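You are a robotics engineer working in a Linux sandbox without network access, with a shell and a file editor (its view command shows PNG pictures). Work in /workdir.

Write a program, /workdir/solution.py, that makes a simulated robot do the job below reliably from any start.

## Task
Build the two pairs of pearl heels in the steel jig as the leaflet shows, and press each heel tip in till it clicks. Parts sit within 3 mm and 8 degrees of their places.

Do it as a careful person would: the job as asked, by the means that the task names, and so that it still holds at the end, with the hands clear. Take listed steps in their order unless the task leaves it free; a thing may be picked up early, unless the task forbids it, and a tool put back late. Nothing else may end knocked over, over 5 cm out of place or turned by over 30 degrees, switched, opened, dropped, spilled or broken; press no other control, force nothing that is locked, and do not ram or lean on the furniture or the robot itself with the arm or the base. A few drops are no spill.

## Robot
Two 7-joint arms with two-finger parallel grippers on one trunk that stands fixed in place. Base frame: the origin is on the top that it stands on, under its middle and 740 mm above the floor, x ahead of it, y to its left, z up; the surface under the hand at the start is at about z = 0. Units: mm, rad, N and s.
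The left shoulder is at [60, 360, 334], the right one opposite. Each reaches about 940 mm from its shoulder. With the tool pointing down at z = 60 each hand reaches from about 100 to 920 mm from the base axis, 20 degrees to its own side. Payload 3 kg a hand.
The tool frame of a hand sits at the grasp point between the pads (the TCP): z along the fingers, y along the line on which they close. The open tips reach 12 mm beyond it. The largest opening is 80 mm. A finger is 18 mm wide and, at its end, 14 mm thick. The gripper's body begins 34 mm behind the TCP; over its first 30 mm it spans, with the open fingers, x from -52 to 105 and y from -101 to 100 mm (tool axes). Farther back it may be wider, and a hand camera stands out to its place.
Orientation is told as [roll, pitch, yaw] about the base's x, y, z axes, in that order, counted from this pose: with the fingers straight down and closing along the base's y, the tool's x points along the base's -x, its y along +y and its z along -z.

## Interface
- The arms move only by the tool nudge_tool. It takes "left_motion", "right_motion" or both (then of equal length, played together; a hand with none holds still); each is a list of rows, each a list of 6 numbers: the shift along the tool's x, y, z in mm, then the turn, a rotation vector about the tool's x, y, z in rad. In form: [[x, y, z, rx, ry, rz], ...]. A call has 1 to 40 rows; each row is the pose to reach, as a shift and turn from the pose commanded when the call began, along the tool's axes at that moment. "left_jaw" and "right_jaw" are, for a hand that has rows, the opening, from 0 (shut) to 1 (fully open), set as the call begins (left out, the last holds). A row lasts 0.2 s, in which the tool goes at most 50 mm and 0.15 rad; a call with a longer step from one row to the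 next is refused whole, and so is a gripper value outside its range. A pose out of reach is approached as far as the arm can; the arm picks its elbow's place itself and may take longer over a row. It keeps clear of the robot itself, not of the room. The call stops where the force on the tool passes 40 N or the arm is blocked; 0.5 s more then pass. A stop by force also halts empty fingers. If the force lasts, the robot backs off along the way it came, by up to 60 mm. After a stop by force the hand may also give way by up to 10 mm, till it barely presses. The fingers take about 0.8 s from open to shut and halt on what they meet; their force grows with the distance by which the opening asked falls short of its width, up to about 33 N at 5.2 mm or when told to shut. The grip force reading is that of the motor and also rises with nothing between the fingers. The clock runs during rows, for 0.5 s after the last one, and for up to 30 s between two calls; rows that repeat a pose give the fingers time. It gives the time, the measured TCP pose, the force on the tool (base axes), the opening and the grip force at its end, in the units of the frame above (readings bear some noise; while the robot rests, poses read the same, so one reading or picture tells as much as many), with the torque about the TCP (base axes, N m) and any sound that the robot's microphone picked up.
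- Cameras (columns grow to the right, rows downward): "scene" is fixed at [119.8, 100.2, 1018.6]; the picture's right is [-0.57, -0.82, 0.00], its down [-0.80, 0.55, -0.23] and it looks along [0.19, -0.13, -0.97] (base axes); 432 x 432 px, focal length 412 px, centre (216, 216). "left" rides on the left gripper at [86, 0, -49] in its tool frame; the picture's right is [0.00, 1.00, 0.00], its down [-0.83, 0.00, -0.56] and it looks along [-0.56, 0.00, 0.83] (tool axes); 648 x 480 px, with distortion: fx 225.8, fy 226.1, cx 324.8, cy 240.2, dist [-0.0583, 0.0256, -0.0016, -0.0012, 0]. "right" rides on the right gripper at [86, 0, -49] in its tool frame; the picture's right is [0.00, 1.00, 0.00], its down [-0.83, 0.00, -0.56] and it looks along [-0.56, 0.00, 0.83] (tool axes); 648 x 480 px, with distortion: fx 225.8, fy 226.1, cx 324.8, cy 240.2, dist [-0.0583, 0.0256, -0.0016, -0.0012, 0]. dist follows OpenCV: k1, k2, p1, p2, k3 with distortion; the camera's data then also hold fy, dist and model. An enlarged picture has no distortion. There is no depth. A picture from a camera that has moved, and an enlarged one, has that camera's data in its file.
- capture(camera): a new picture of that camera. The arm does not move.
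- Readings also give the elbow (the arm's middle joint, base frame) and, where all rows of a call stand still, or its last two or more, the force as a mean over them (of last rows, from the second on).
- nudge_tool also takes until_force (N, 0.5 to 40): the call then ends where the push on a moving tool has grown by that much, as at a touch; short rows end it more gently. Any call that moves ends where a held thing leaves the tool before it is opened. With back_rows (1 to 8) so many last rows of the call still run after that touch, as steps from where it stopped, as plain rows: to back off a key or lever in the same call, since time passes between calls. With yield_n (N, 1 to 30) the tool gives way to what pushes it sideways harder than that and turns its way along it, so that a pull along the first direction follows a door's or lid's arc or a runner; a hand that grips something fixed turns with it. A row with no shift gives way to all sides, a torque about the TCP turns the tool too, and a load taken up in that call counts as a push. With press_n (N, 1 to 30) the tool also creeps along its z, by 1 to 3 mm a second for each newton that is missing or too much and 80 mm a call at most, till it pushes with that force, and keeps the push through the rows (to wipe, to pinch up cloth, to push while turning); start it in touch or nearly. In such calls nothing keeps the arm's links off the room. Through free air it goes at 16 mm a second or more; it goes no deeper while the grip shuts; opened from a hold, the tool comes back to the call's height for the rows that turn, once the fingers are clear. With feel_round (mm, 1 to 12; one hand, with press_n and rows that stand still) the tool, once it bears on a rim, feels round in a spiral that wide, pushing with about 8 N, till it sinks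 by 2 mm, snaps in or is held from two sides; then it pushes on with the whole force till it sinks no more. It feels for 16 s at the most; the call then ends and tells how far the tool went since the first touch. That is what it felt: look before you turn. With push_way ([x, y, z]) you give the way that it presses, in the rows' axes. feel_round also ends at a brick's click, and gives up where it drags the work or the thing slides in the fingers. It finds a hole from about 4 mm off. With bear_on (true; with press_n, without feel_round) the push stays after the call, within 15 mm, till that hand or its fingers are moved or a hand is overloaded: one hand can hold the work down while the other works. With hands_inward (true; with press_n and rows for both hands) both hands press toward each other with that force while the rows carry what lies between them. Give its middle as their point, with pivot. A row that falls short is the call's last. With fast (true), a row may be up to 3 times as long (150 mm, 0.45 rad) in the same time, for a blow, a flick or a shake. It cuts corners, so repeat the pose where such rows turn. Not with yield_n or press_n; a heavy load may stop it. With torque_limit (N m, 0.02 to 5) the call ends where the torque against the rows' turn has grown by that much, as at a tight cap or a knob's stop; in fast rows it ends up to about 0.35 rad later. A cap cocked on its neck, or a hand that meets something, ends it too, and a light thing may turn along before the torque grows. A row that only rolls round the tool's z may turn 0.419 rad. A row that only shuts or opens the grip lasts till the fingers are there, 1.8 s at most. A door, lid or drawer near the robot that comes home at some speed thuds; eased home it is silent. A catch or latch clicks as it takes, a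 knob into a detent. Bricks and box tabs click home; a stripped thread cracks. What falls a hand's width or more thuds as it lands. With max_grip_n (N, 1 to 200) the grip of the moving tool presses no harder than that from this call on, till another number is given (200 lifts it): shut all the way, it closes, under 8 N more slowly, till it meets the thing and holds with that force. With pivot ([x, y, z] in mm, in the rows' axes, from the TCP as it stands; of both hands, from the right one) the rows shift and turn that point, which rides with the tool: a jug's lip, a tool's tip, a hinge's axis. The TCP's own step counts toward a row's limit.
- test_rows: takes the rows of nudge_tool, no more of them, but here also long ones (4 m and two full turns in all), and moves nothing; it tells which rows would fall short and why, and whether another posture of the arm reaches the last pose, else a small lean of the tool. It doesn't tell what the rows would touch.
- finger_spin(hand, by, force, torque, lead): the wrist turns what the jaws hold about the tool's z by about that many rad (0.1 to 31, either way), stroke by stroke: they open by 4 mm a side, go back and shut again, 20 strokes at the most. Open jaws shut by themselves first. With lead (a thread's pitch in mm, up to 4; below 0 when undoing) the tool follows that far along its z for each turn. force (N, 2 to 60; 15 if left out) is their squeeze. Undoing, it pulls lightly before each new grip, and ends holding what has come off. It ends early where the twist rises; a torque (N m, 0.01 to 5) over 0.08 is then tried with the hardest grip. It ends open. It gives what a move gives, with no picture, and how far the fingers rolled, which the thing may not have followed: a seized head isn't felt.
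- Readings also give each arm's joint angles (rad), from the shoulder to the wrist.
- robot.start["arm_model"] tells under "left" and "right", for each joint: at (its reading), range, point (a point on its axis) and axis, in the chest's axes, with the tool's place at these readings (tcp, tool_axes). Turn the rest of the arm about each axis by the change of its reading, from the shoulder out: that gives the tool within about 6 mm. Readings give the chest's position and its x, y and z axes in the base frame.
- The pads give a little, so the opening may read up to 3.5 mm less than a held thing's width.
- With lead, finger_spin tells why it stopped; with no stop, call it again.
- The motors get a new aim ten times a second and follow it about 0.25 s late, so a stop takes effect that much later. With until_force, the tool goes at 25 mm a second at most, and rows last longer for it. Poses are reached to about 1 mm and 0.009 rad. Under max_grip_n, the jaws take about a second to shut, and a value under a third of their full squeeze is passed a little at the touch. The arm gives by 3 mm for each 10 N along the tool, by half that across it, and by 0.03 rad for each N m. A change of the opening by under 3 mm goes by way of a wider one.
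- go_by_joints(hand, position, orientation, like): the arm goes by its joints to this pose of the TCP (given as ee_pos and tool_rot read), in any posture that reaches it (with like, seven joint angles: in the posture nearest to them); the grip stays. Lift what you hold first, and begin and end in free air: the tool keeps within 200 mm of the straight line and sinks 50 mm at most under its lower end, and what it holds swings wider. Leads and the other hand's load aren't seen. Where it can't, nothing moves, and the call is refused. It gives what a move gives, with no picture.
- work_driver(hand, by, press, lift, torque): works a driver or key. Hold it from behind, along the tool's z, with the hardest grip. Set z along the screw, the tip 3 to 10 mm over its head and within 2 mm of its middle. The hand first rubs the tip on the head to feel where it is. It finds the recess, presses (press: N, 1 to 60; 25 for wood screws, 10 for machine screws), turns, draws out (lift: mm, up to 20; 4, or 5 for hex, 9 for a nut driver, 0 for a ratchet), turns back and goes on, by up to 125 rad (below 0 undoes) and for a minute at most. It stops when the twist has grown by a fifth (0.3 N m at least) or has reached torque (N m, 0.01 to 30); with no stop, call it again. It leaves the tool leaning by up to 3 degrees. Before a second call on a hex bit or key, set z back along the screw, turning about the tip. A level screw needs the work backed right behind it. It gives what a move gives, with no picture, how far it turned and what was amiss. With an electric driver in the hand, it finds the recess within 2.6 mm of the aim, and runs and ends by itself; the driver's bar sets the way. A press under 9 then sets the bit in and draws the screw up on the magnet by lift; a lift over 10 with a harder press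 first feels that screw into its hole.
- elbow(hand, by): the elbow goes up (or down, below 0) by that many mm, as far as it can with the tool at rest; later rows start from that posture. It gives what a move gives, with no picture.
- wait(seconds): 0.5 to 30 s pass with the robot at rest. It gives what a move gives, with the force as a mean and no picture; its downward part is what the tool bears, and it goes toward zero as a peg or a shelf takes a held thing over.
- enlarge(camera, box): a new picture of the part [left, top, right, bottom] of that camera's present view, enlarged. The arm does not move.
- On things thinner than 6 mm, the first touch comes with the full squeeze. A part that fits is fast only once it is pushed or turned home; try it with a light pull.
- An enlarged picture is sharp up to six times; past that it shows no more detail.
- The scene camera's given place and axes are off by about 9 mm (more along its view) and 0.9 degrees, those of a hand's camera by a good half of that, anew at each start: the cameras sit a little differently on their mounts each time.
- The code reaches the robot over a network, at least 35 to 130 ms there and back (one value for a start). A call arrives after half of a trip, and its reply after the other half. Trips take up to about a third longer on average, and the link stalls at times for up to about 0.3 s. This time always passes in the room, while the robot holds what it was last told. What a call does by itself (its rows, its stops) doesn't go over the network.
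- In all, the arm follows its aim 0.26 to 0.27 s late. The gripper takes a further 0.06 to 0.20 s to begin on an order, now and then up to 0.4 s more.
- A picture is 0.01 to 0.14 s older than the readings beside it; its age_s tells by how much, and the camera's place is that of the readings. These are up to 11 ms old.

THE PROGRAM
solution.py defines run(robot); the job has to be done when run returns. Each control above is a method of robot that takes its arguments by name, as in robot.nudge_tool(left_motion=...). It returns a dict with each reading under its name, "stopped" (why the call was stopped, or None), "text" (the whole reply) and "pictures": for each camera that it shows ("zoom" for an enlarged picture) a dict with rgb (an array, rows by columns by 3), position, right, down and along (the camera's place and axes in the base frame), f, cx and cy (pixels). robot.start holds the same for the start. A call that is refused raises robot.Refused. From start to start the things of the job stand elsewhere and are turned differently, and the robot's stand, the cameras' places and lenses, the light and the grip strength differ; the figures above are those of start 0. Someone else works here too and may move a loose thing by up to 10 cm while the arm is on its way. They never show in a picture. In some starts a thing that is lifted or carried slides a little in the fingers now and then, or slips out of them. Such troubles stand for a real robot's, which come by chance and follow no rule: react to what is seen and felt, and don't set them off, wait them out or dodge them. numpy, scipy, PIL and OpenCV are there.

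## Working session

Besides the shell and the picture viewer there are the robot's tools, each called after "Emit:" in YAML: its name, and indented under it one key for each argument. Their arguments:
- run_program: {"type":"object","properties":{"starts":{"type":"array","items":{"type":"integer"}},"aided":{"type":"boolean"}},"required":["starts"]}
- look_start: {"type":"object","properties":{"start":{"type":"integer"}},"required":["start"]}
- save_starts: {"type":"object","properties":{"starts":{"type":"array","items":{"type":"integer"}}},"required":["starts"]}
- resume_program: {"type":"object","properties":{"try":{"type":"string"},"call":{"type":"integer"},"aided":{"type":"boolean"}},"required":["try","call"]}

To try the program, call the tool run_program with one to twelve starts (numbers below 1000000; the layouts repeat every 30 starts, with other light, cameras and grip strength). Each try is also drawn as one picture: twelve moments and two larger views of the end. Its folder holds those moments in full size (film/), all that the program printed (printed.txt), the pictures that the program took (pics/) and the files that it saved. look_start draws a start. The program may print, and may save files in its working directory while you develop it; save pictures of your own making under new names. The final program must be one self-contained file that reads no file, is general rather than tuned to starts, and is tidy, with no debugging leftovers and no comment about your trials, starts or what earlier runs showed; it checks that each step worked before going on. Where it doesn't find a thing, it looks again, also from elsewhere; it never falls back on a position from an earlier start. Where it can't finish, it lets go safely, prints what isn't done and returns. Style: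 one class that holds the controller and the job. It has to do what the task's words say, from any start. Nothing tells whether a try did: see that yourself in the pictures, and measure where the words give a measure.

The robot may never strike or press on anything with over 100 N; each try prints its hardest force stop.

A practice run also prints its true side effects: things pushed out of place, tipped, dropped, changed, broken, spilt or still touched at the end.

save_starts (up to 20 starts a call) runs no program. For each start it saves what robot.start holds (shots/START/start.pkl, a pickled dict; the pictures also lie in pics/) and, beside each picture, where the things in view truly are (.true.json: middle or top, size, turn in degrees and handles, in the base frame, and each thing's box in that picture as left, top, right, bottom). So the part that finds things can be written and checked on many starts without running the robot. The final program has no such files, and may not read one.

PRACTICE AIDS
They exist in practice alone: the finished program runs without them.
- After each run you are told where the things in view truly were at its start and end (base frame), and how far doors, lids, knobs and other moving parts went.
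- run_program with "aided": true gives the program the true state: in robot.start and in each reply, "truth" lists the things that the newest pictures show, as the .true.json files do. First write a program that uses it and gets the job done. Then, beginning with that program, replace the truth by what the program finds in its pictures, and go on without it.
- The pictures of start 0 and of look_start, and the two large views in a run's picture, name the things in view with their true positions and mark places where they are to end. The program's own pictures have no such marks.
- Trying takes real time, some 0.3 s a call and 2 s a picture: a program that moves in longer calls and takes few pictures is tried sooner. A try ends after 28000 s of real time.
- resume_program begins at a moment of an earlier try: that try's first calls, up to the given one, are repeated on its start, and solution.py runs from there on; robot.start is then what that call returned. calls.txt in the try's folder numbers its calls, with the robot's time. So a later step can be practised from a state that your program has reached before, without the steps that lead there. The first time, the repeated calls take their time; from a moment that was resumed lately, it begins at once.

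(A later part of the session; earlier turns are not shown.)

View /workdir/v/a.png

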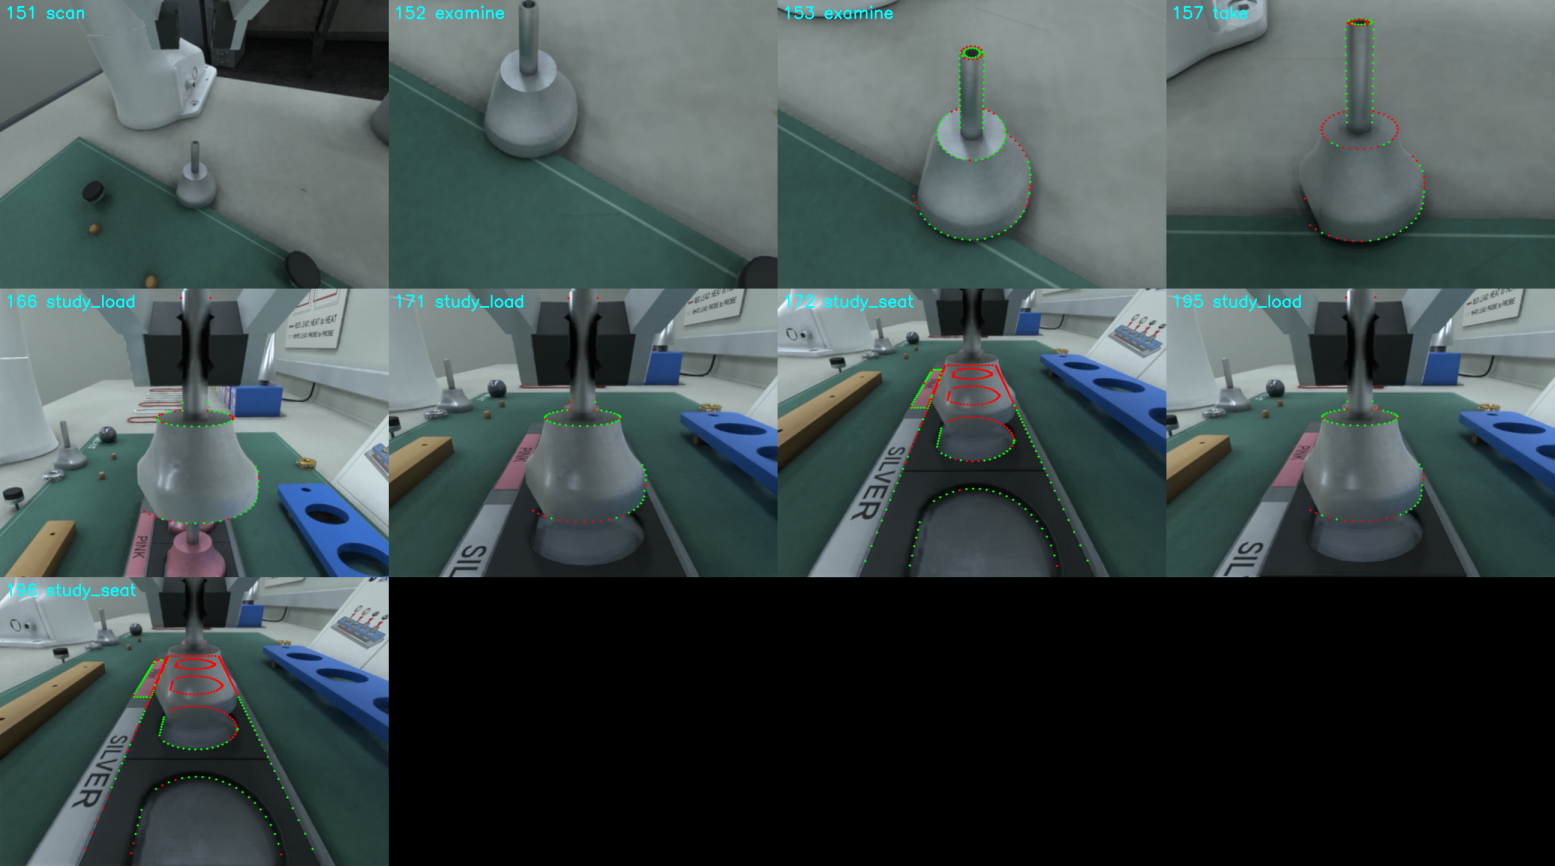

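```bash
cd /workdir && cat src/20_contour.py src/25_models.py
```

```text
# ---------------------------------------------------------------- contour models
# A model maps eye positions (h, 3), given in the thing's frame, to its contour: points (h, n, 3),
# unit directions across the contour, a mask of those in sight, and for each point its polarity
# (+1 brighter along that direction, -1 darker, 0 either) and the length of contour it stands for.

def edge_points(eye, points, outward, low, high, fillet, crease):
    """Contour along a level edge between two faces whose normals rise by `low` and `high` degrees."""
    sight = unit(eye[:, None] - points)
    n0, n1 = (outward * np.cos(a)[..., None] + UP * np.sin(a)[..., None] for a in np.radians([low, high]))
    f0, f1 = dot(n0, sight), dot(n1, sight)
    outline = (f0 > 0) != (f1 > 0)
    across = unit(np.cross(np.cross(UP, outward), sight))
    sense = np.where(outline, dot(across, n0 + n1), dot(across, n1 - n0))
    across = across * np.sign(sense)[..., None]
    points = points + fillet[..., None] * np.where(outline[..., None], across, unit(n0 + n1))
    return points, across, outline | (crease & (f0 > 0))


def rim_contour(shape, eye):
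    rims = np.array(shape.rims, float)
    counts = np.clip((rims[:, 0] + rims[:, 2]) * 3, 16, 54).astype(int)
    r, z, fillet, low, high, crease, polarity = np.repeat(rims, counts, 0).T
    azimuth = np.concatenate([(np.arange(n) + 0.5) * 2 * np.pi / n for n in counts])
    outward = np.c_[np.cos(azimuth), np.sin(azimuth), 0 * azimuth]
    points = outward * r[:, None] + UP * z[:, None]
    length = 2 * np.pi * (r + fillet) / np.repeat(counts, counts)
    cut = points[:, 0] < fillet - shape.flat
    points[cut, 0], outward[cut] = fillet[cut] - shape.flat, (-1, 0, 0)
    return edge_points(eye, points, outward, low, high, fillet, crease > 0) + (polarity, length)


def flank_contour(shape, eye):
    """Where the line of sight grazes the smooth sides of a turned part."""
    r, z, rise, length = np.repeat(np.array(shape.flanks, float), 2, 0).T
    rise, side = np.radians(rise), np.resize([1, -1], len(r))
    reach = np.maximum(np.hypot(eye[:, :1], eye[:, 1:2]), 1e-6)
    cosine = (r - np.tan(rise) * (eye[:, 2:] - z)) / reach
    azimuth = np.arctan2(eye[:, 1:2], eye[:, :1]) + side * np.arccos(np.clip(cosine, -1, 1))
    outward = np.stack([np.cos(azimuth), np.sin(azimuth), 0 * azimuth], -1)
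    points = outward * r[:, None] + UP * z[:, None]
    across = outward * np.cos(rise)[:, None] + UP * np.sin(rise)[:, None]
    seen = (abs(cosine) < 1) & ((r < 0.7 * shape.flat) | (outward[..., 0] > -0.6))
    return points, across, seen, 0 * r, length


def ball_contour(shape, eye, count=48):
    sight = unit(eye)[:, None]
    first = unit(np.cross(sight, [0.6, 0.48, 0.64]))
    around = (np.arange(count) * 2 * np.pi / count)[:, None]
    sine = (shape.ball / np.linalg.norm(eye, axis=1))[:, None, None]
    across = (first * np.cos(around) + np.cross(sight, first) * np.sin(around)) * np.sqrt(1 - sine ** 2) + sight * sine
    points = across * shape.ball
    seen = abs(points[..., 2]) < shape.outer[-1][0] - 0.3
    return points, across, seen, np.zeros(count), np.full(count, 2 * np.pi * shape.ball / count)


def join_contours(pieces):
    return tuple(np.concatenate([piece[k] for piece in pieces], 1 if k < 3 else 0) for k in range(5))


def within(shape, points):
    """Which points lie in the material of a turned part."""
    r, z = np.hypot(points[..., 0], points[..., 1]), points[..., 2]
    return ((r < np.interp(z, *np.transpose(shape.outer), left=0, right=0) - 0.15)
            & (r > np.interp(z, *np.transpose(shape.bore)) + 0.15) & (points[..., 0] > 0.2 - shape.flat))


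def part_contour(shape, eye):
    pieces = [rim_contour(shape, eye)]
    if shape.flanks:
        pieces.append(flank_contour(shape, eye))
    if shape.ball:
        pieces.append(ball_contour(shape, eye))
    points, across, seen, polarity, length = join_contours(pieces)
    start = points[seen]
    rays = start[:, None] + unit(eye[np.nonzero(seen)[0]] - start)[:, None] * RAY_STEPS[:, None]
    seen[seen] = ~within(shape, rays).any(1)
    return points, across, seen, polarity, length


# ---------------------------------------------------------------- fitting models to pictures

def camera_pose(picture):
    axes = np.c_[picture['right'], picture['down'], picture['along']]
    return frame(picture['position'], Rotation.from_matrix(axes).as_matrix())


def make_view(picture, pose, tool=None, opening=WIDE_OPEN):
    return Record(rgb=np.asarray(picture['rgb']), f=picture['f'], centre=np.array([picture['cx'], picture['cy']]) - 0.5,
                  pose=pose, tool=tool, screens=hand_screens(opening), blurs={})


def project(view, points):
    local = (points - view.pose[:3, 3]) @ view.pose[:3, :3]
    return view.centre + view.f * local[..., :2] / np.maximum(local[..., 2:], 1e-3)


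def sight_lines(view, pixels):
    pixels = (np.asarray(pixels, float) - view.centre) / view.f
    return unit(np.concatenate([pixels, np.ones_like(pixels[..., :1])], -1) @ view.pose[:3, :3].T)


def on_level(view, pixels, height):
    """Where the lines of sight through these pixels meet the level plane at that height."""
    lines = sight_lines(view, pixels)
    return view.pose[:3, 3] + lines * (height - view.pose[2, 3]) / np.minimum(lines[..., 2:], -1e-3)


def in_picture(view, pixels, margin=3):
    rows, columns = view.rgb.shape[:2]
    return ((pixels > margin) & (pixels < (columns - 1 - margin, rows - 1 - margin))).all(-1)


def sample(image, pixels):
    """Interpolated values of an image at pixels of any shape (..., 2)."""
    flat = pixels.reshape(-1, 2).astype(np.float32)
    padded = np.zeros((len(flat) // 1024 + 1, 1024, 2), np.float32)
    padded.reshape(-1, 2)[:len(flat)] = flat
    values = cv2.remap(image, padded, None, cv2.INTER_LINEAR, borderMode=cv2.BORDER_REPLICATE)
    return values.reshape((-1,) + image.shape[2:])[:len(flat)].reshape(pixels.shape[:-1] + image.shape[2:])


def smoothed(view, sigma):
    """The picture blurred by about sigma pixels, on a scale on which shade hides no contrast."""
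    level = int(np.clip(round(2 * np.log2(max(sigma, 0.1))), 0, 8))
    if level not in view.blurs:
        tone = 50 * np.log(view.rgb.astype(np.float32) + 45)
        view.blurs[level] = cv2.GaussianBlur(tone, (0, 0), 2 ** (level / 2))
    return view.blurs[level], 2 ** (level / 2)


def unhidden(view, points):
    """Which points are in the picture and not behind the fingers or the hand."""
    pixels = project(view, points)
    clear = in_picture(view, pixels) & ((points - view.pose[:3, 3]) @ view.pose[:3, 2] > 10)
    if view.tool is not None:
        to_tool = inverse(view.tool)
        eye = carry(to_tool, view.pose[None, :3, 3])[0]
        span = carry(to_tool, points) - eye
        span[abs(span) < 1e-9] = 1e-9
        for low, high in view.screens:
            a, b = (low - eye) / span, (high - eye) / span
            enter, leave = np.minimum(a, b).max(-1), np.maximum(a, b).min(-1)
            clear &= (enter > leave) | (enter > 1) | (leave < 0)
    return clear


def find_edges(view, points, across, polarity, reach):
    """For each contour point: how far (mm) the likeliest edge within reach lies, and how clear it is (0 to 1)."""
    pixels = project(view, points)
    stride = project(view, points + 0.1 * across) * 10 - pixels * 10
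    scale = np.median(np.linalg.norm(stride, axis=1))
    step = max(reach / 5, 0.6 / scale)
    image, sigma = smoothed(view, 0.8 * step * scale)
    offsets = np.arange(-7, 8) * step
    profile = sample(image, pixels[:, None] + stride[:, None] * offsets[:, None])
    slope = (profile[:, 2:] - profile[:, :-2]) * max(1, sigma / (step * scale))
    bright = slope.mean(2)
    power = np.sqrt(bright ** 2 + 2 * ((slope - bright[..., None]) ** 2).sum(2))
    power = np.where(polarity[:, None] * bright < 0, 0.15 * power, power)
    before, here, after = power[:, :-2], power[:, 1:-1], power[:, 2:]
    merit = ((here >= before) & (here >= after)) * here / (here + 12) * np.exp(-0.5 * (np.arange(-5, 6) / 3.5) ** 2)
    row, best = np.arange(len(points)), merit.argmax(1)
    before, here, after = before[row, best], here[row, best], after[row, best]
    offset = (best - 5 + np.clip(0.5 * (before - after) / np.minimum(before - 2 * here + after, -1e-6), -.5, .5)) * step
    along = unit(stride[:, ::-1] * (1, -1)) * sigma * 1.5
    ends = sample(image, (pixels + stride * offset[:, None])[:, None] + np.stack([along, -along], 1))
    here = np.maximum(here - 0.7 * abs((ends[:, 0] - ends[:, 1]).mean(1)), 0)
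    return offset, (merit[row, best] > 0) * here ** 2 / (here ** 2 + 2.5 ** 2)


def measure(view, model, poses, reach):
    """Compare a model at several poses with one picture. One row for each contour point in sight."""
    eye = np.einsum('hji,hj->hi', poses[:, :3, :3], view.pose[:3, 3] - poses[:, :3, 3])
    points, across, seen, polarity, length = model(eye)
    points, across = carry(poses, points), across @ np.swapaxes(poses[:, :3, :3], 1, 2)
    seen[seen] = unhidden(view, points[seen])
    owner, index = np.nonzero(seen)
    points, across = points[seen], across[seen]
    offset, clarity = find_edges(view, points, across, polarity[index], reach) if len(owner) else np.zeros((2, 0))
    return Record(owner=owner, index=index, points=points, across=across, offset=offset, clarity=clarity,
                  length=length[index])


def fit(views, model, poses, reaches, prior=None):
    """Draw each pose onto the edges of the pictures, searching `reaches` mm in turn.

    prior(poses) gives further equations: rows (h, k, 6) on shift and turn, and their right sides (h, k).
    Returns the poses, the length of contour that each explains, and the share that this is of all in sight.
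    """
    poses = np.array(poses, float).reshape(-1, 4, 4)
    count = len(poses)
    for reach in reaches:
        found = [measure(view, model, poses, reach) for view in views]
        owner, points, across, offset, clarity, length = (
            np.concatenate([getattr(f, name) for f in found])
            for name in ('owner', 'points', 'across', 'offset', 'clarity', 'length'))
        rows = np.c_[across, np.cross(points - poses[owner, :3, 3], across)]
        gather = sparse.csr_matrix((np.ones(len(owner)), (owner, np.arange(len(owner)))), (count, len(owner)))
        base = np.tile(np.diag([0.05] * 3 + [8.0] * 3) / reach ** 2, (count, 1, 1))
        pull = np.zeros((count, 6))
        if prior:
            extra, wanted = prior(poses)
            base += np.swapaxes(extra, 1, 2) @ extra
            pull += np.einsum('hki,hk->hi', extra, wanted)
        squares = (rows[:, :, None] * rows[:, None]).reshape(-1, 36)
        miss = offset
        for spread in (0.6 * reach, 0.35 * reach, 0.25 * reach):
            weight = clarity / (1 + (miss / spread) ** 2) ** 2 / (0.08 + 0.4 * reach) ** 2
            normal = base + (gather @ (squares * weight[:, None])).reshape(-1, 6, 6)
            step = np.linalg.solve(normal, (pull + gather @ (rows * (weight * offset)[:, None]))[..., None])[..., 0]
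            miss = offset - dot(rows, step[owner])
        poses = frame(poses[:, :3, 3] + step[:, :3], turn(step[:, 3:]) @ poses[:, :3, :3])
    explained = gather @ (length * clarity * np.exp(-0.5 * (miss / (0.06 + 0.25 * reach)) ** 2))
    return poses, explained, explained / np.maximum(gather @ length, 1e-6)


def straight(start, end, count):
    """Points along a line; the material lies to its left."""
    start, end = np.array(start, float), np.array(end, float)
    way = unit(end - start)
    points = start + (end - start) * ((np.arange(count) + 0.5) / count)[:, None]
    return points, np.tile([way[1], -way[0]], (count, 1)), np.full(count, np.linalg.norm(end - start) / count)


def hollow(y, radius, count, span=np.pi):
    """Points round a hole on the y axis."""
    azimuth = span * (2 * (np.arange(count) + 0.5) / count - 1)
    around = np.c_[np.cos(azimuth), np.sin(azimuth)]
    return (0, y) + radius * around, -around, np.full(count, 2 * span * radius / count)


def level_edges(*edges):
    """A model out of (outline, z, rise of the two faces' normals, crease, polarity)."""
    table = np.vstack([np.c_[points, np.full(len(points), z), outward, 0 * length, length, np.tile(rest, (len(points), 1))]
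                       for (points, outward, length), z, *rest in edges])

    def contour(eye):
        low, high, crease, polarity = table[:, 7:].T
        return edge_points(eye, table[:, :3], table[:, 3:6], low, high, 0 * low, crease > 0) + (polarity, table[:, 6])
    return contour


def jig_model(pockets=POCKET_YS):
    walls = [straight((-30, 116), (-30, -116), 60), straight((30, -116), (30, 116), 60),
             straight((-28, -116), (28, -116), 14), straight((28, 116), (-28, 116), 14)]
    for y in pockets:
        walls += [hollow(y, POCKET_RADIUS, 40, 2.35), straight((-POCKET_FLAT, y - 10), (-POCKET_FLAT, y + 10), 8)]
    label = [straight((-44.2, 108), (-44.2, 8), 24), straight((-32, 8), (-32, 108), 24),
             straight((-44, 8), (-33, 8), 5), straight((-33, 108), (-44, 108), 5)]
    return level_edges(*[(wall, POCKET_RIM, 0, 90, 0, 1) for wall in walls],
                       *[(wall, POCKET_FLOOR, -1, 1, 1, -1) for wall in walls],
                       *[(side, POCKET_FLOOR - 0.4, 89, 91, 1, 0) for side in label])


def keeper_model():
    x, y, z = KEEPER_HALF
    sides = [straight((-x, y - 8), (-x, 8 - y), 56), straight((x, 8 - y), (x, y - 8), 56),
             straight((8 - x, -y), (x - 8, -y), 10), straight((x - 8, y), (8 - x, y), 10)]
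    holes = [hollow(at, 17.1, 32) for at in POCKET_YS]
    eyes = [hollow(at, 4.5, 14) for at in (POST_Y, -POST_Y)]
    return level_edges(*[(edge, z, 0, 90, 1, 0) for edge in sides + holes + eyes],
                       *[(edge, -z, -90, 0, 0, 0) for edge in sides + holes])


MODELS = {kind: partial(part_contour, shape) for kind, shape in SHAPES.items()}
MODELS.update(keeper=keeper_model(), jig=jig_model())


def model_above(kind, height):
    """The model of what shows of a thing over that height."""
    def contour(eye):
        points, across, seen, polarity, length = MODELS[kind](eye)
        return points, across, seen & (points[..., 2] > height), polarity, length
    return contour


def held_near(target, shift, lean, spin=0.0, side=None):
    """A prior for fit(): the pose lies within `shift` mm, `lean` and `spin` rad of a target.

    These count along the target's axes, or with its y axis turned toward `side`.
    """
    weights = 1 / np.r_[np.broadcast_to(shift, 3), np.broadcast_to(lean, 2), spin or np.inf]
    axes = (target if side is None else spun_toward(target, side))[:3, :3].T

    def equations(poses):
        rows = np.zeros((len(poses), 6, 6))
        rows[:, :3, :3], rows[:, 3:, 3:] = axes, axes
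        twist = turn_vector(target[:3, :3] @ np.swapaxes(poses[:, :3, :3], 1, 2)) if spin else np.cross(poses[:, :3, 2], axes[2])
        gap = np.c_[(target[:3, 3] - poses[:, :3, 3]) @ axes.T, twist @ axes.T]
        return rows * weights[:, None], gap * weights
    return equations


def calibrate(views, mount, jig, reaches):
    """The camera's true mount on the tool and the jig's pose, from pictures of the jig taken from several sides."""
    for reach in reaches:
        rows, offset, clarity = [], [], []
        for view in views:
            view.pose = view.tool @ mount
            found = measure(view, MODELS['jig'], jig[None], reach)
            points, across = carry(inverse(view.pose), found.points), found.across @ view.pose[:3, :3]
            rows.append(np.c_[-across, -np.cross(points, across),
                              found.across, np.cross(found.points - jig[:3, 3], found.across)])
            offset.append(found.offset)
            clarity.append(found.clarity)
        rows, offset, clarity = np.vstack(rows), np.concatenate(offset), np.concatenate(clarity)
        stiffness = np.array([0.2, 0.2, 0.2, 1e4, 1e4, 1e4, 0.01, 0.01, 300, 3e7, 3e7, 100]) * max(1, reach) ** 2
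        wanted = np.r_[np.zeros(8), -jig[2, 3], np.cross(jig[:3, 2], UP)[:2], 0]
        miss = offset
        for spread in (0.6, 0.4, 0.3, 0.3):
            weight = clarity / (1 + (miss / (spread * reach)) ** 2) ** 2
            step = np.linalg.solve(rows.T @ (rows * weight[:, None]) + np.diag(stiffness),
                                   rows.T @ (weight * offset) + stiffness * wanted)
            miss = offset - rows @ step
        mount = mount @ frame(step[:3], turn(step[3:6]))
        jig = frame(jig[:3, 3] + step[6:9], turn(step[9:]) @ jig[:3, :3])
    for view in views:
        view.pose = view.tool @ mount
    return mount, jig, np.mean((clarity > 0.4) & (abs(miss) < 0.3))


def top_view(view, corner, size, pixel, height):
    """The picture laid onto a level plane (rows along x, columns along y), and where it has content."""
    x, y = np.meshgrid(*(start + np.arange(0, length, pixel) for start, length in zip(corner, size)), indexing='ij')
    points = np.stack([x, y, np.full_like(x, height)], -1)
    scale = view.f / np.linalg.norm(view.pose[:3, 3] - points.mean((0, 1)))
    image = cv2.GaussianBlur(view.rgb.astype(np.float32), (0, 0), max(0.4 * pixel * scale, 0.3))
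    return sample(image, project(view, points)), unhidden(view, points.reshape(-1, 3)).reshape(x.shape)


def colour_features(rgb):
    """Brightness, greenness and blueness of colours, all as logarithms."""
    red, green, blue = np.moveaxis(np.log(np.asarray(rgb, np.float32) + 12), -1, 0)
    return np.stack([(red + green + blue) / 3, green - (red + blue) / 2 + 0.3 * (blue - red), blue - (red + green) / 2], -1)


def spot_jig(view):
    """The level pose at which the jig's pattern on the green mat best matches a picture, and how well."""
    corner, pixel = np.array([100.0, -800.0]), 2.0
    image, valid = top_view(view, corner, (520, 1600), pixel, POCKET_RIM)
    features = colour_features(image)
    layers = [np.where(valid, layer, np.median(layer[valid]) if valid.any() else 0).astype(np.float32)
              for layer in (features[..., 0], np.clip(features[..., 1], 0, 0.25))]
    noise = np.random.default_rng(0).normal(0, 0.02, valid.shape).astype(np.float32)
    best = (-1, None)
    for yaw in np.radians(np.arange(-15, 16, 2.5)):
        grid = np.stack(np.meshgrid(np.arange(-70, 71, pixel), np.arange(-174, 175, pixel), indexing='ij'), -1)
        x, y = np.moveaxis(grid @ turn(UP * yaw)[:2, :2], -1, 0)
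        steel, nest = (abs(x + 5) < 41) & (abs(y) < 150), (abs(x) < 30) & (abs(y) < 116)
        pocket = (np.hypot(x, abs(abs(y) - 58) - 29) < POCKET_RADIUS) & (x > -POCKET_FLAT)
        patterns = (0.4 + 0.6 * steel - 1.0 * nest + 0.8 * pocket, 1.0 - steel)
        match = sum(cv2.matchTemplate(layer + noise, pattern.astype(np.float32), cv2.TM_CCOEFF_NORMED)
                    for layer, pattern in zip(layers, patterns)) / 2
        if match.max() > best[0]:
            cell = np.array(np.unravel_index(match.argmax(), match.shape))
            best = (match.max(), frame(np.r_[corner + cell * pixel + (70, 174), 0], turn(UP * yaw)))
    return best


def locate_jig(view):
    """Where the jig seems to be in one picture of a hand's camera, or None."""
    rough = spot_jig(view)[1]
    starts = [rough @ frame((0, y, z)) for y in (-3, 0, 3) for z in (-8, 0, 8)]
    level = held_near(rough, 50, 0.01)
    poses, _, share = fit([view], MODELS['jig'], starts, (6, 4, 3, 2, 1.2, 0.8), level)
    return poses[share.argmax()] if share.max() > 0.45 else None


def rough_calibration(views, seen_at, mount):
    """The shift of the camera's mount and the jig's pose that best explain where it seemed to be."""
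    rows = np.vstack([np.c_[-view.tool[:3, :3], np.eye(3)] for view in views] + [np.diag([0.02] * 3 + [0, 0, 1])])
    wanted = np.concatenate([pose[:3, 3] for pose in seen_at] + [np.zeros(6)])
    solution = np.linalg.lstsq(rows, wanted, rcond=None)[0]
    yaw = np.mean([np.arctan2(pose[1, 0], pose[0, 0]) for pose in seen_at])
    return shifted(mount, solution[:3]), frame(solution[3:], turn(UP * yaw))
```

```bash
cd /workdir && cat src/10_geom.py src/30_detect.py
```

```text
# ---------------------------------------------------------------- geometry

def unit(v):
    v = np.asarray(v, float)
    return v / np.maximum(np.linalg.norm(v, axis=-1, keepdims=True), 1e-12)


def dot(a, b):
    return np.einsum('...i,...i->...', a, b)


def turn(vector):
    """Rotation matrices of rotation vectors."""
    return Rotation.from_rotvec(np.array(vector, float)).as_matrix()


def turn_vector(matrix):
    """Rotation vectors of rotation matrices."""
    sine = (matrix - np.swapaxes(matrix, -1, -2))[..., (2, 0, 1), (1, 2, 0)] / 2
    angle = np.arctan2(np.linalg.norm(sine, axis=-1), (np.trace(matrix, axis1=-2, axis2=-1) - 1) / 2)
    if angle.max() > 3.1:
        return Rotation.from_matrix(np.array(matrix)).as_rotvec()
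    return unit(sine) * angle[..., None]


def angle_between(a, b):
    return np.arccos(np.clip(dot(unit(a), unit(b)), -1, 1))


def swing(a, b):
    """The shortest rotation that takes direction a to direction b."""
    axis = np.cross(a, b)
    if np.linalg.norm(axis) < 1e-9:
        axis = np.cross(a, [0.6, 0.48, 0.64])
    return turn(unit(axis) * angle_between(a, b))


def frame(position=(0, 0, 0), rotation=None):
    """A pose as a 4 x 4 matrix; stacks of positions or rotations give stacks of poses."""
    position = np.asarray(position, float)
    rotation = np.eye(3) if rotation is None else np.asarray(rotation, float)
    pose = np.zeros(np.broadcast_shapes(position.shape[:-1], rotation.shape[:-2]) + (4, 4))
    pose[..., :3, :3], pose[..., :3, 3], pose[..., 3, 3] = rotation, position, 1
    return pose


def inverse(pose):
    return np.linalg.inv(pose)


def carry(pose, points):
    """Points (..., n, 3) given in a pose's own frame, in the outer frame."""
    return points @ np.swapaxes(pose[..., :3, :3], -1, -2) + pose[..., None, :3, 3]


def shifted(pose, shift):
    moved = pose.copy()
    moved[..., :3, 3] += shift
    return moved


def spins(count):
    return frame(rotation=turn(np.arange(count)[:, None] * 2 * np.pi / count * UP))


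def spun_toward(pose, side):
    """The pose turned about its own z axis till its y axis comes nearest to a direction."""
    x, y, _ = side @ pose[:3, :3]
    return pose @ frame(rotation=turn(UP * np.arctan2(-x, y)))


def tool_axes(roll=0.0, pitch=0.0, yaw=0.0):
    return Rotation.from_euler('xyz', [roll, pitch, yaw]).as_matrix() @ TOOL_DOWN


def sphere_directions(count):
    k = np.arange(count) + 0.5
    z = 1 - 2 * k / count
    azimuth = k * np.pi * (3 - np.sqrt(5))
    return np.c_[np.sqrt(1 - z * z) * np.cos(azimuth), np.sqrt(1 - z * z) * np.sin(azimuth), z]


# ---------------------------------------------------------------- finding the parts

def ground_height(supports, points):
    """The height of the table, or of the highest of these level boxes, under each point."""
    heights = np.zeros(len(points))
    for solid in supports:
        inside = (abs((points - solid.pose[:3, 3]) @ solid.pose[:3, :2]) < solid.half[:2]).all(1)
        heights = np.maximum(heights, inside * (solid.pose[2, 3] + solid.half[2]))
    return heights


def resting_height(kind, axes):
    """How high a part's origin lies over a level support, for each direction of its axis."""
    z, r = np.transpose(SHAPES[kind].outer)
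    rise = axes[:, 2:]
    return (r * np.sqrt(np.maximum(1 - rise ** 2, 0)) - z * rise).max(1)


def resting(kind, supports, slack):
    """A prior for fit(): the part rests on the supports, to within `slack` mm."""
    def equations(poses):
        rows = np.zeros((len(poses), 1, 6))
        rows[:, 0, 2] = 1 / slack
        height = ground_height(supports, poses[:, :3, 3]) + resting_height(kind, poses[:, :3, 2])
        return rows, (height - poses[:, 2, 3])[:, None] / slack
    return equations


def upright(kind, supports, slack):
    """A prior for fit(): the part stands on the supports, to within `slack` mm."""
    def equations(poses):
        rows = np.zeros((len(poses), 3, 6))
        rows[:, 0, 2], rows[:, 1, 3], rows[:, 2, 4] = 1 / slack, 1 / 0.002, 1 / 0.002
        height = ground_height(supports, poses[:, :3, 3]) - SHAPES[kind].bottom
        return rows, np.c_[(height - poses[:, 2, 3]) / slack, np.cross(poses[:, :3, 2], UP)[:, :2] / 0.002]
    return equations


def middle_of(kind, pose):
    return pose[..., :3, 3] + pose[..., :3, 2] * (SHAPES[kind].middle if kind in SHAPES else 0)


def pixel_scale(view, point):
    """Pixels for each mm at a point."""
    return view.f / np.linalg.norm(point - view.pose[:3, 3])


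def edge_field(view, point, blur):
    """For each pixel, twice the direction of the edges within about `blur` mm, weighted by their clarity."""
    scale = pixel_scale(view, point)
    image, sigma = smoothed(view, 0.3 * scale)
    across, down = (cv2.Sobel(image, cv2.CV_32F, *order) * sigma / 4 for order in ((1, 0), (0, 1)))
    xx, yy, xy = dot(across, across), dot(down, down), dot(across, down)
    return cv2.GaussianBlur(np.stack([xx - yy, 2 * xy], -1) / (xx + yy + 20)[..., None], (0, 0), blur * scale)


def edge_weights(view, points, across):
    """Twice the direction in which a contour is crossed in the picture, to be matched with edge_field()."""
    way = unit(project(view, points + 0.1 * across) - project(view, points))
    return np.c_[way[:, 0] ** 2 - way[:, 1] ** 2, 2 * way[:, 0] * way[:, 1]]


def support(view, kind, pose, blur):
    """How well the picture's edges follow a thing's contour: about 0 by chance, 1 at best."""
    found = measure(view, MODELS[kind], pose[None], blur)
    edges = sample(edge_field(view, pose[:3, 3], blur), project(view, found.points))
    return dot(edges, edge_weights(view, found.points, found.across)) @ found.length / max(found.length.sum(), 1)


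def likely_poses(view, kind, axes, places, supports, spacing, count):
    """The poses, out of a part resting with each of the axes at each of the places, that meet the most edges."""
    centre, middle = places.mean(0), SHAPES[kind].middle
    field = edge_field(view, centre, 0.45 * spacing)
    heights = resting_height(kind, axes)[:, None] * UP
    poses = frame(centre * (1, 1, 0) + heights - middle * axes * (1, 1, 0), [swing(UP, axis) for axis in axes])
    shifts = (places - centre) * (1, 1, 0) + ground_height(supports, places)[:, None] * UP
    points, across, seen, _, length = MODELS[kind](np.einsum('hji,hj->hi', poses[:, :3, :3], view.pose[:3, 3] - poses[:, :3, 3]))
    scores = np.zeros((len(axes), len(places)))
    for k, pose in enumerate(poses):
        some = np.flatnonzero(seen[k])[::1 + int(spacing > 2)]
        contour = carry(pose, points[k, some])
        weights = edge_weights(view, contour, across[k, some] @ pose[:3, :3].T) * length[some, None]
        local, moves = (contour - view.pose[:3, 3]) @ view.pose[:3, :3], shifts @ view.pose[:3, :3]
        local = local.astype(np.float32) + moves.astype(np.float32)[:, None]
        edges = sample(field, local[..., :2] * (np.float32(view.f) / local[..., 2:]) + view.centre.astype(np.float32))
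        scores[k] = edges.reshape(len(places), -1) @ weights.ravel() / np.sqrt(length[some].sum())
    axis, place = np.unravel_index(np.argsort(-scores, None)[:40 * count], scores.shape)
    marks = np.c_[places[place, :2], axes[axis] * SHAPES[kind].top * 0.7]
    chosen = []
    for k, mark in enumerate(marks):
        if len(chosen) < count and (not chosen or np.linalg.norm(marks[chosen] - mark, axis=1).min() > 1.5 * spacing):
            chosen.append(k)
    return shifted(poses[axis[chosen]], shifts[place[chosen]])


def places_round(point, radius, spacing):
    steps = np.arange(-(radius // spacing), radius // spacing + 1) * spacing
    x, y = (one.ravel() for one in np.meshgrid(steps, steps))
    return (point + np.c_[x, y, 0 * x])[np.hypot(x, y) <= radius]


def best_fit(views, kind, starts, prior, reaches=(2.5, 1.8, 1.2, 0.8, 0.6)):
    """The best of many start poses, drawn onto the pictures; the poorer ones are dropped on the way."""
    poses = np.array(starts).reshape(-1, 4, 4)
    for count, reach in enumerate(reaches):
        if kind == 'block' and count == len(reaches) - 3:
            poses = np.concatenate([poses[:3] @ frame(rotation=turn(UP * yaw)) for yaw in np.arange(12) * np.pi / 6])
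        poses, explained, share = fit(views, MODELS[kind], poses, [reach] * 2, prior)
        order = np.argsort(-explained * share)[:max(len(poses) // 2, 4)]
        poses, explained, share = poses[order], explained[order], share[order]
    return Record(kind=kind, pose=poses[0], share=share[0], merit=explained[0] * share[0] / len(views))


def refine(view, model, starts, prior, reaches=(3, 2) + FINE):
    """The best of a few start poses that are near the truth, drawn onto a picture, and the share that it explains."""
    poses, explained, share = fit([view], model, starts, np.repeat(reaches, 2), prior)
    best = np.argmax(explained * share)
    return poses[best], share[best]


def tilted_axes(kind):
    """The directions that a resting part's axis may have."""
    axes = sphere_directions({'ring': 150, 'pearl': 300, 'block': 250, 'tip': 100}[kind])
    if kind == 'block':
        leaning = sphere_directions(1200)
        return np.vstack([leaning[leaning[:, 2] > 0.9], axes[(axes[:, 2] < 0.2) & (axes[:, 2] > -0.5)]])
    return axes[axes[:, 2] > {'ring': 0.6, 'pearl': 0.0, 'tip': -1.0}[kind]]


def outline_mask(view, solids, grow):
    """The pixels that the solids cover, each grown by `grow` mm."""
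    mask = np.zeros(view.rgb.shape[:2], np.uint8)
    around = np.arange(16) * np.pi / 8
    for solid in solids:
        section = np.c_[np.cos(around), np.sin(around)] if solid.round else np.array([(1, 1), (1, -1), (-1, -1), (-1, 1)])
        corners = carry(solid.pose, np.vstack([np.c_[section, np.full(len(section), z)] for z in (-1, 1)]) * (solid.half + grow))
        pixels = np.clip(project(view, corners), -2e4, 2e4)
        cv2.fillConvexPoly(mask, cv2.convexHull(pixels.astype(np.int32)), 1)
    return mask > 0


def busy_spots(view, jig, known):
    """Pixels round which the picture has edges that the mat, the table and the known solids don't account for."""
    rows, columns = view.rgb.shape[:2]
    grid = np.stack(np.meshgrid(np.arange(columns), np.arange(rows)), -1)
    ground = on_level(view, grid, MAT_TOP)
    scale = view.f / np.linalg.norm(ground[rows // 2, columns // 2] - view.pose[:3, 3])
    image, sigma = smoothed(view, 0.7 * scale)
    slopes = np.stack([cv2.Sobel(image, cv2.CV_32F, *order) for order in ((1, 0), (0, 1))], -1) * sigma / 4
    power = (slopes ** 2).mean(2).sum(-1)
    local = (ground - jig[:3, 3]) @ jig[:3, :3]
    outside = (abs(local[..., :2]) - MAT_HALF).max(-1)
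    table = (on_level(view, grid, 0) - jig[:3, 3]) @ jig[:3, :3]
    border = (outside > -8.5) & ((abs(table[..., :2]) - MAT_HALF).max(-1) < 6)
    bench = (local[..., 0] > -345) & (local[..., 0] < 300) & (abs(local[..., 1]) < 560)
    clear = unhidden(view, ground[::4, ::4].reshape(-1, 3)).reshape(ground[::4, ::4].shape[:2])
    clear = cv2.resize(cv2.erode(clear.astype(np.uint8), np.ones((5, 5))), (columns, rows)) > 0
    busy = power ** 2 / (power ** 2 + 3.0 ** 4) * (bench & clear & ~border & ~outline_mask(view, known, 2.5))
    busy = cv2.GaussianBlur(busy.astype(np.float32), (0, 0), 8 * scale)
    peaks = (busy > 0.09) & (busy == cv2.dilate(busy, np.ones((int(14 * scale) | 1,) * 2)))
    return grid[peaks][np.argsort(-busy[peaks])]


def surface_colours(view, found):
    """Colours all over a part's body, as colour_features() gives them."""
    z, r = np.transpose(SHAPES[found.kind].outer)
    body = z[r > 5]
    heights, around = np.meshgrid(np.linspace(body[0], min(body[-1], 20), 12) * 0.85, np.arange(24) * np.pi / 12)
    radii = 0.85 * np.minimum(np.interp(heights, z, r), SHAPES[found.kind].flat)
    points = carry(found.pose, np.stack([radii * np.cos(around), radii * np.sin(around), heights], -1).reshape(-1, 3))
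    return colour_features(sample(view.rgb, project(view, points[unhidden(view, points)]))).reshape(-1, 3)


def believable(view, found, solids):
    """Whether a fitted part shows enough of its contour, little green within it, and has room to be there."""
    colours, balls = surface_colours(view, found), balls_of(found.kind)
    found.trust = (found.share + support(view, found.kind, found.pose, 0.3)) / 2
    return (found.trust > 0.33 and len(colours) > 100 and found.merit > 2.8 * width_of(found.kind) * found.share ** 2
            and np.mean(colours[:, 1] > 0.155) < 0.25 + 2 * max(found.trust - SURE, 0)
            and room_gaps(solids, carry(found.pose[None], balls[:, :3]), balls[:, 3])[0] > -4.5)


def identify(view, point, radius, kinds, supports, solids):
    """The part within `radius` of a point that best explains the picture, or None."""
    found = [best_fit([view], kind, likely_poses(view, kind, UP[None], places_round(point, radius, 1.5), supports, 1.5, 4),
                      upright(kind, supports, 0.5)) for kind in kinds]
    found = [one for one in found if believable(view, one, solids)]
    best = max(found, key=lambda one: one.merit, default=None)
    if best is None or best.share < 0.62:
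        for kind in kinds:
            starts = likely_poses(view, kind, tilted_axes(kind), places_round(point, radius, 2.5), supports, 2.5, 16)
            one = best_fit([view], kind, starts, resting(kind, supports, 3))
            found += [one] * int(believable(view, one, solids))
            one.merit /= 1.15
    return max(found, key=lambda one: one.merit, default=None)


def refit(views, thing):
    """A part's pose from close pictures; it is taken to stand upright unless a lean fits clearly better."""
    free = best_fit(views, thing.kind, thing.pose, resting(thing.kind, thing.supports, 3), FINE)
    start = frame(free.pose[:3, 3], swing(free.pose[:3, 2], UP) @ free.pose[:3, :3])
    standing = best_fit(views, thing.kind, start, upright(thing.kind, thing.supports, 1), FINE)
    return standing if 1.15 * standing.merit > free.merit else free


def mat_colour(views):
    colours = np.concatenate([colour_features(view.rgb[::4, ::4]).reshape(-1, 3) for view in views])
    return np.median(colours[colours[:, 1] > 0.13], 0)


def colour_of(view, found, mat):
    """The name of a part's colour, judged against that of the mat."""
    brightness, green, blue = np.median(surface_colours(view, found), 0) - mat * (1, 0, 1)
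    return {'block': 'pink' if green < -0.12 else 'silver', 'ring': 'gold' if blue < -0.42 else 'silver',
            'pearl': 'white' if brightness - 2 * blue > 0.33 else 'grey', 'tip': 'black'}[found.kind]


def fit_keeper(view, starts, rough, reaches, doubt):
    """The lying keeper in a picture, or None. It is taken to be level unless a lean fits `doubt` times better."""
    flat = frame(rough[:3, 3], swing(rough[:3, 2], UP) @ rough[:3, :3])
    level, leaning = (best_fit([view], 'keeper', starts, held_near(near, 10, lean), reaches) for near, lean in ((flat, 0.001), (rough, 0.1)))
    found = level if doubt * level.merit > leaning.merit else leaning
    return found if found.share > 0.3 else None


def locate_keeper(view, jig):
    """The keeper, fitted to the largest blue patch in front of the leaflet, or None."""
    corner, pixel = jig[:2, 3] - (200, 400), 2.0
    image, valid = top_view(view, corner, (385, 800), pixel, 27)
    blue = cv2.morphologyEx((valid & (colour_features(image)[..., 2] > 0.35)).astype(np.uint8), cv2.MORPH_OPEN, np.ones((2, 2)))
    _, labels, stats, _ = cv2.connectedComponentsWithStats(blue)
    areas = stats[1:, cv2.CC_STAT_AREA] * pixel ** 2
    if not len(areas) or areas.max() < 4000:
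        return None
    cells = np.argwhere(labels == 1 + areas.argmax()) * pixel + corner
    along = np.linalg.eigh(np.cov(cells.T))[1][:, 1]
    axes = turn(UP * (np.arctan2(*(along * np.sign(along @ jig[:2, 1]))[::-1]) - np.pi / 2))
    local = cells @ axes[:2, :2]
    rough = frame(axes @ np.r_[(local.min(0) + local.max(0)) / 2, 25], axes)
    sight = unit(view.pose[:3, 3] - rough[:3, 3])
    starts = [shifted(rough, sight * rise + axes[:, 1] * y) for rise in (-12, 0, 12) for y in (-4, 0, 4)]
    return fit_keeper(view, starts, rough, (5, 3, 2, 1.2, 0.8), 2.5)
```

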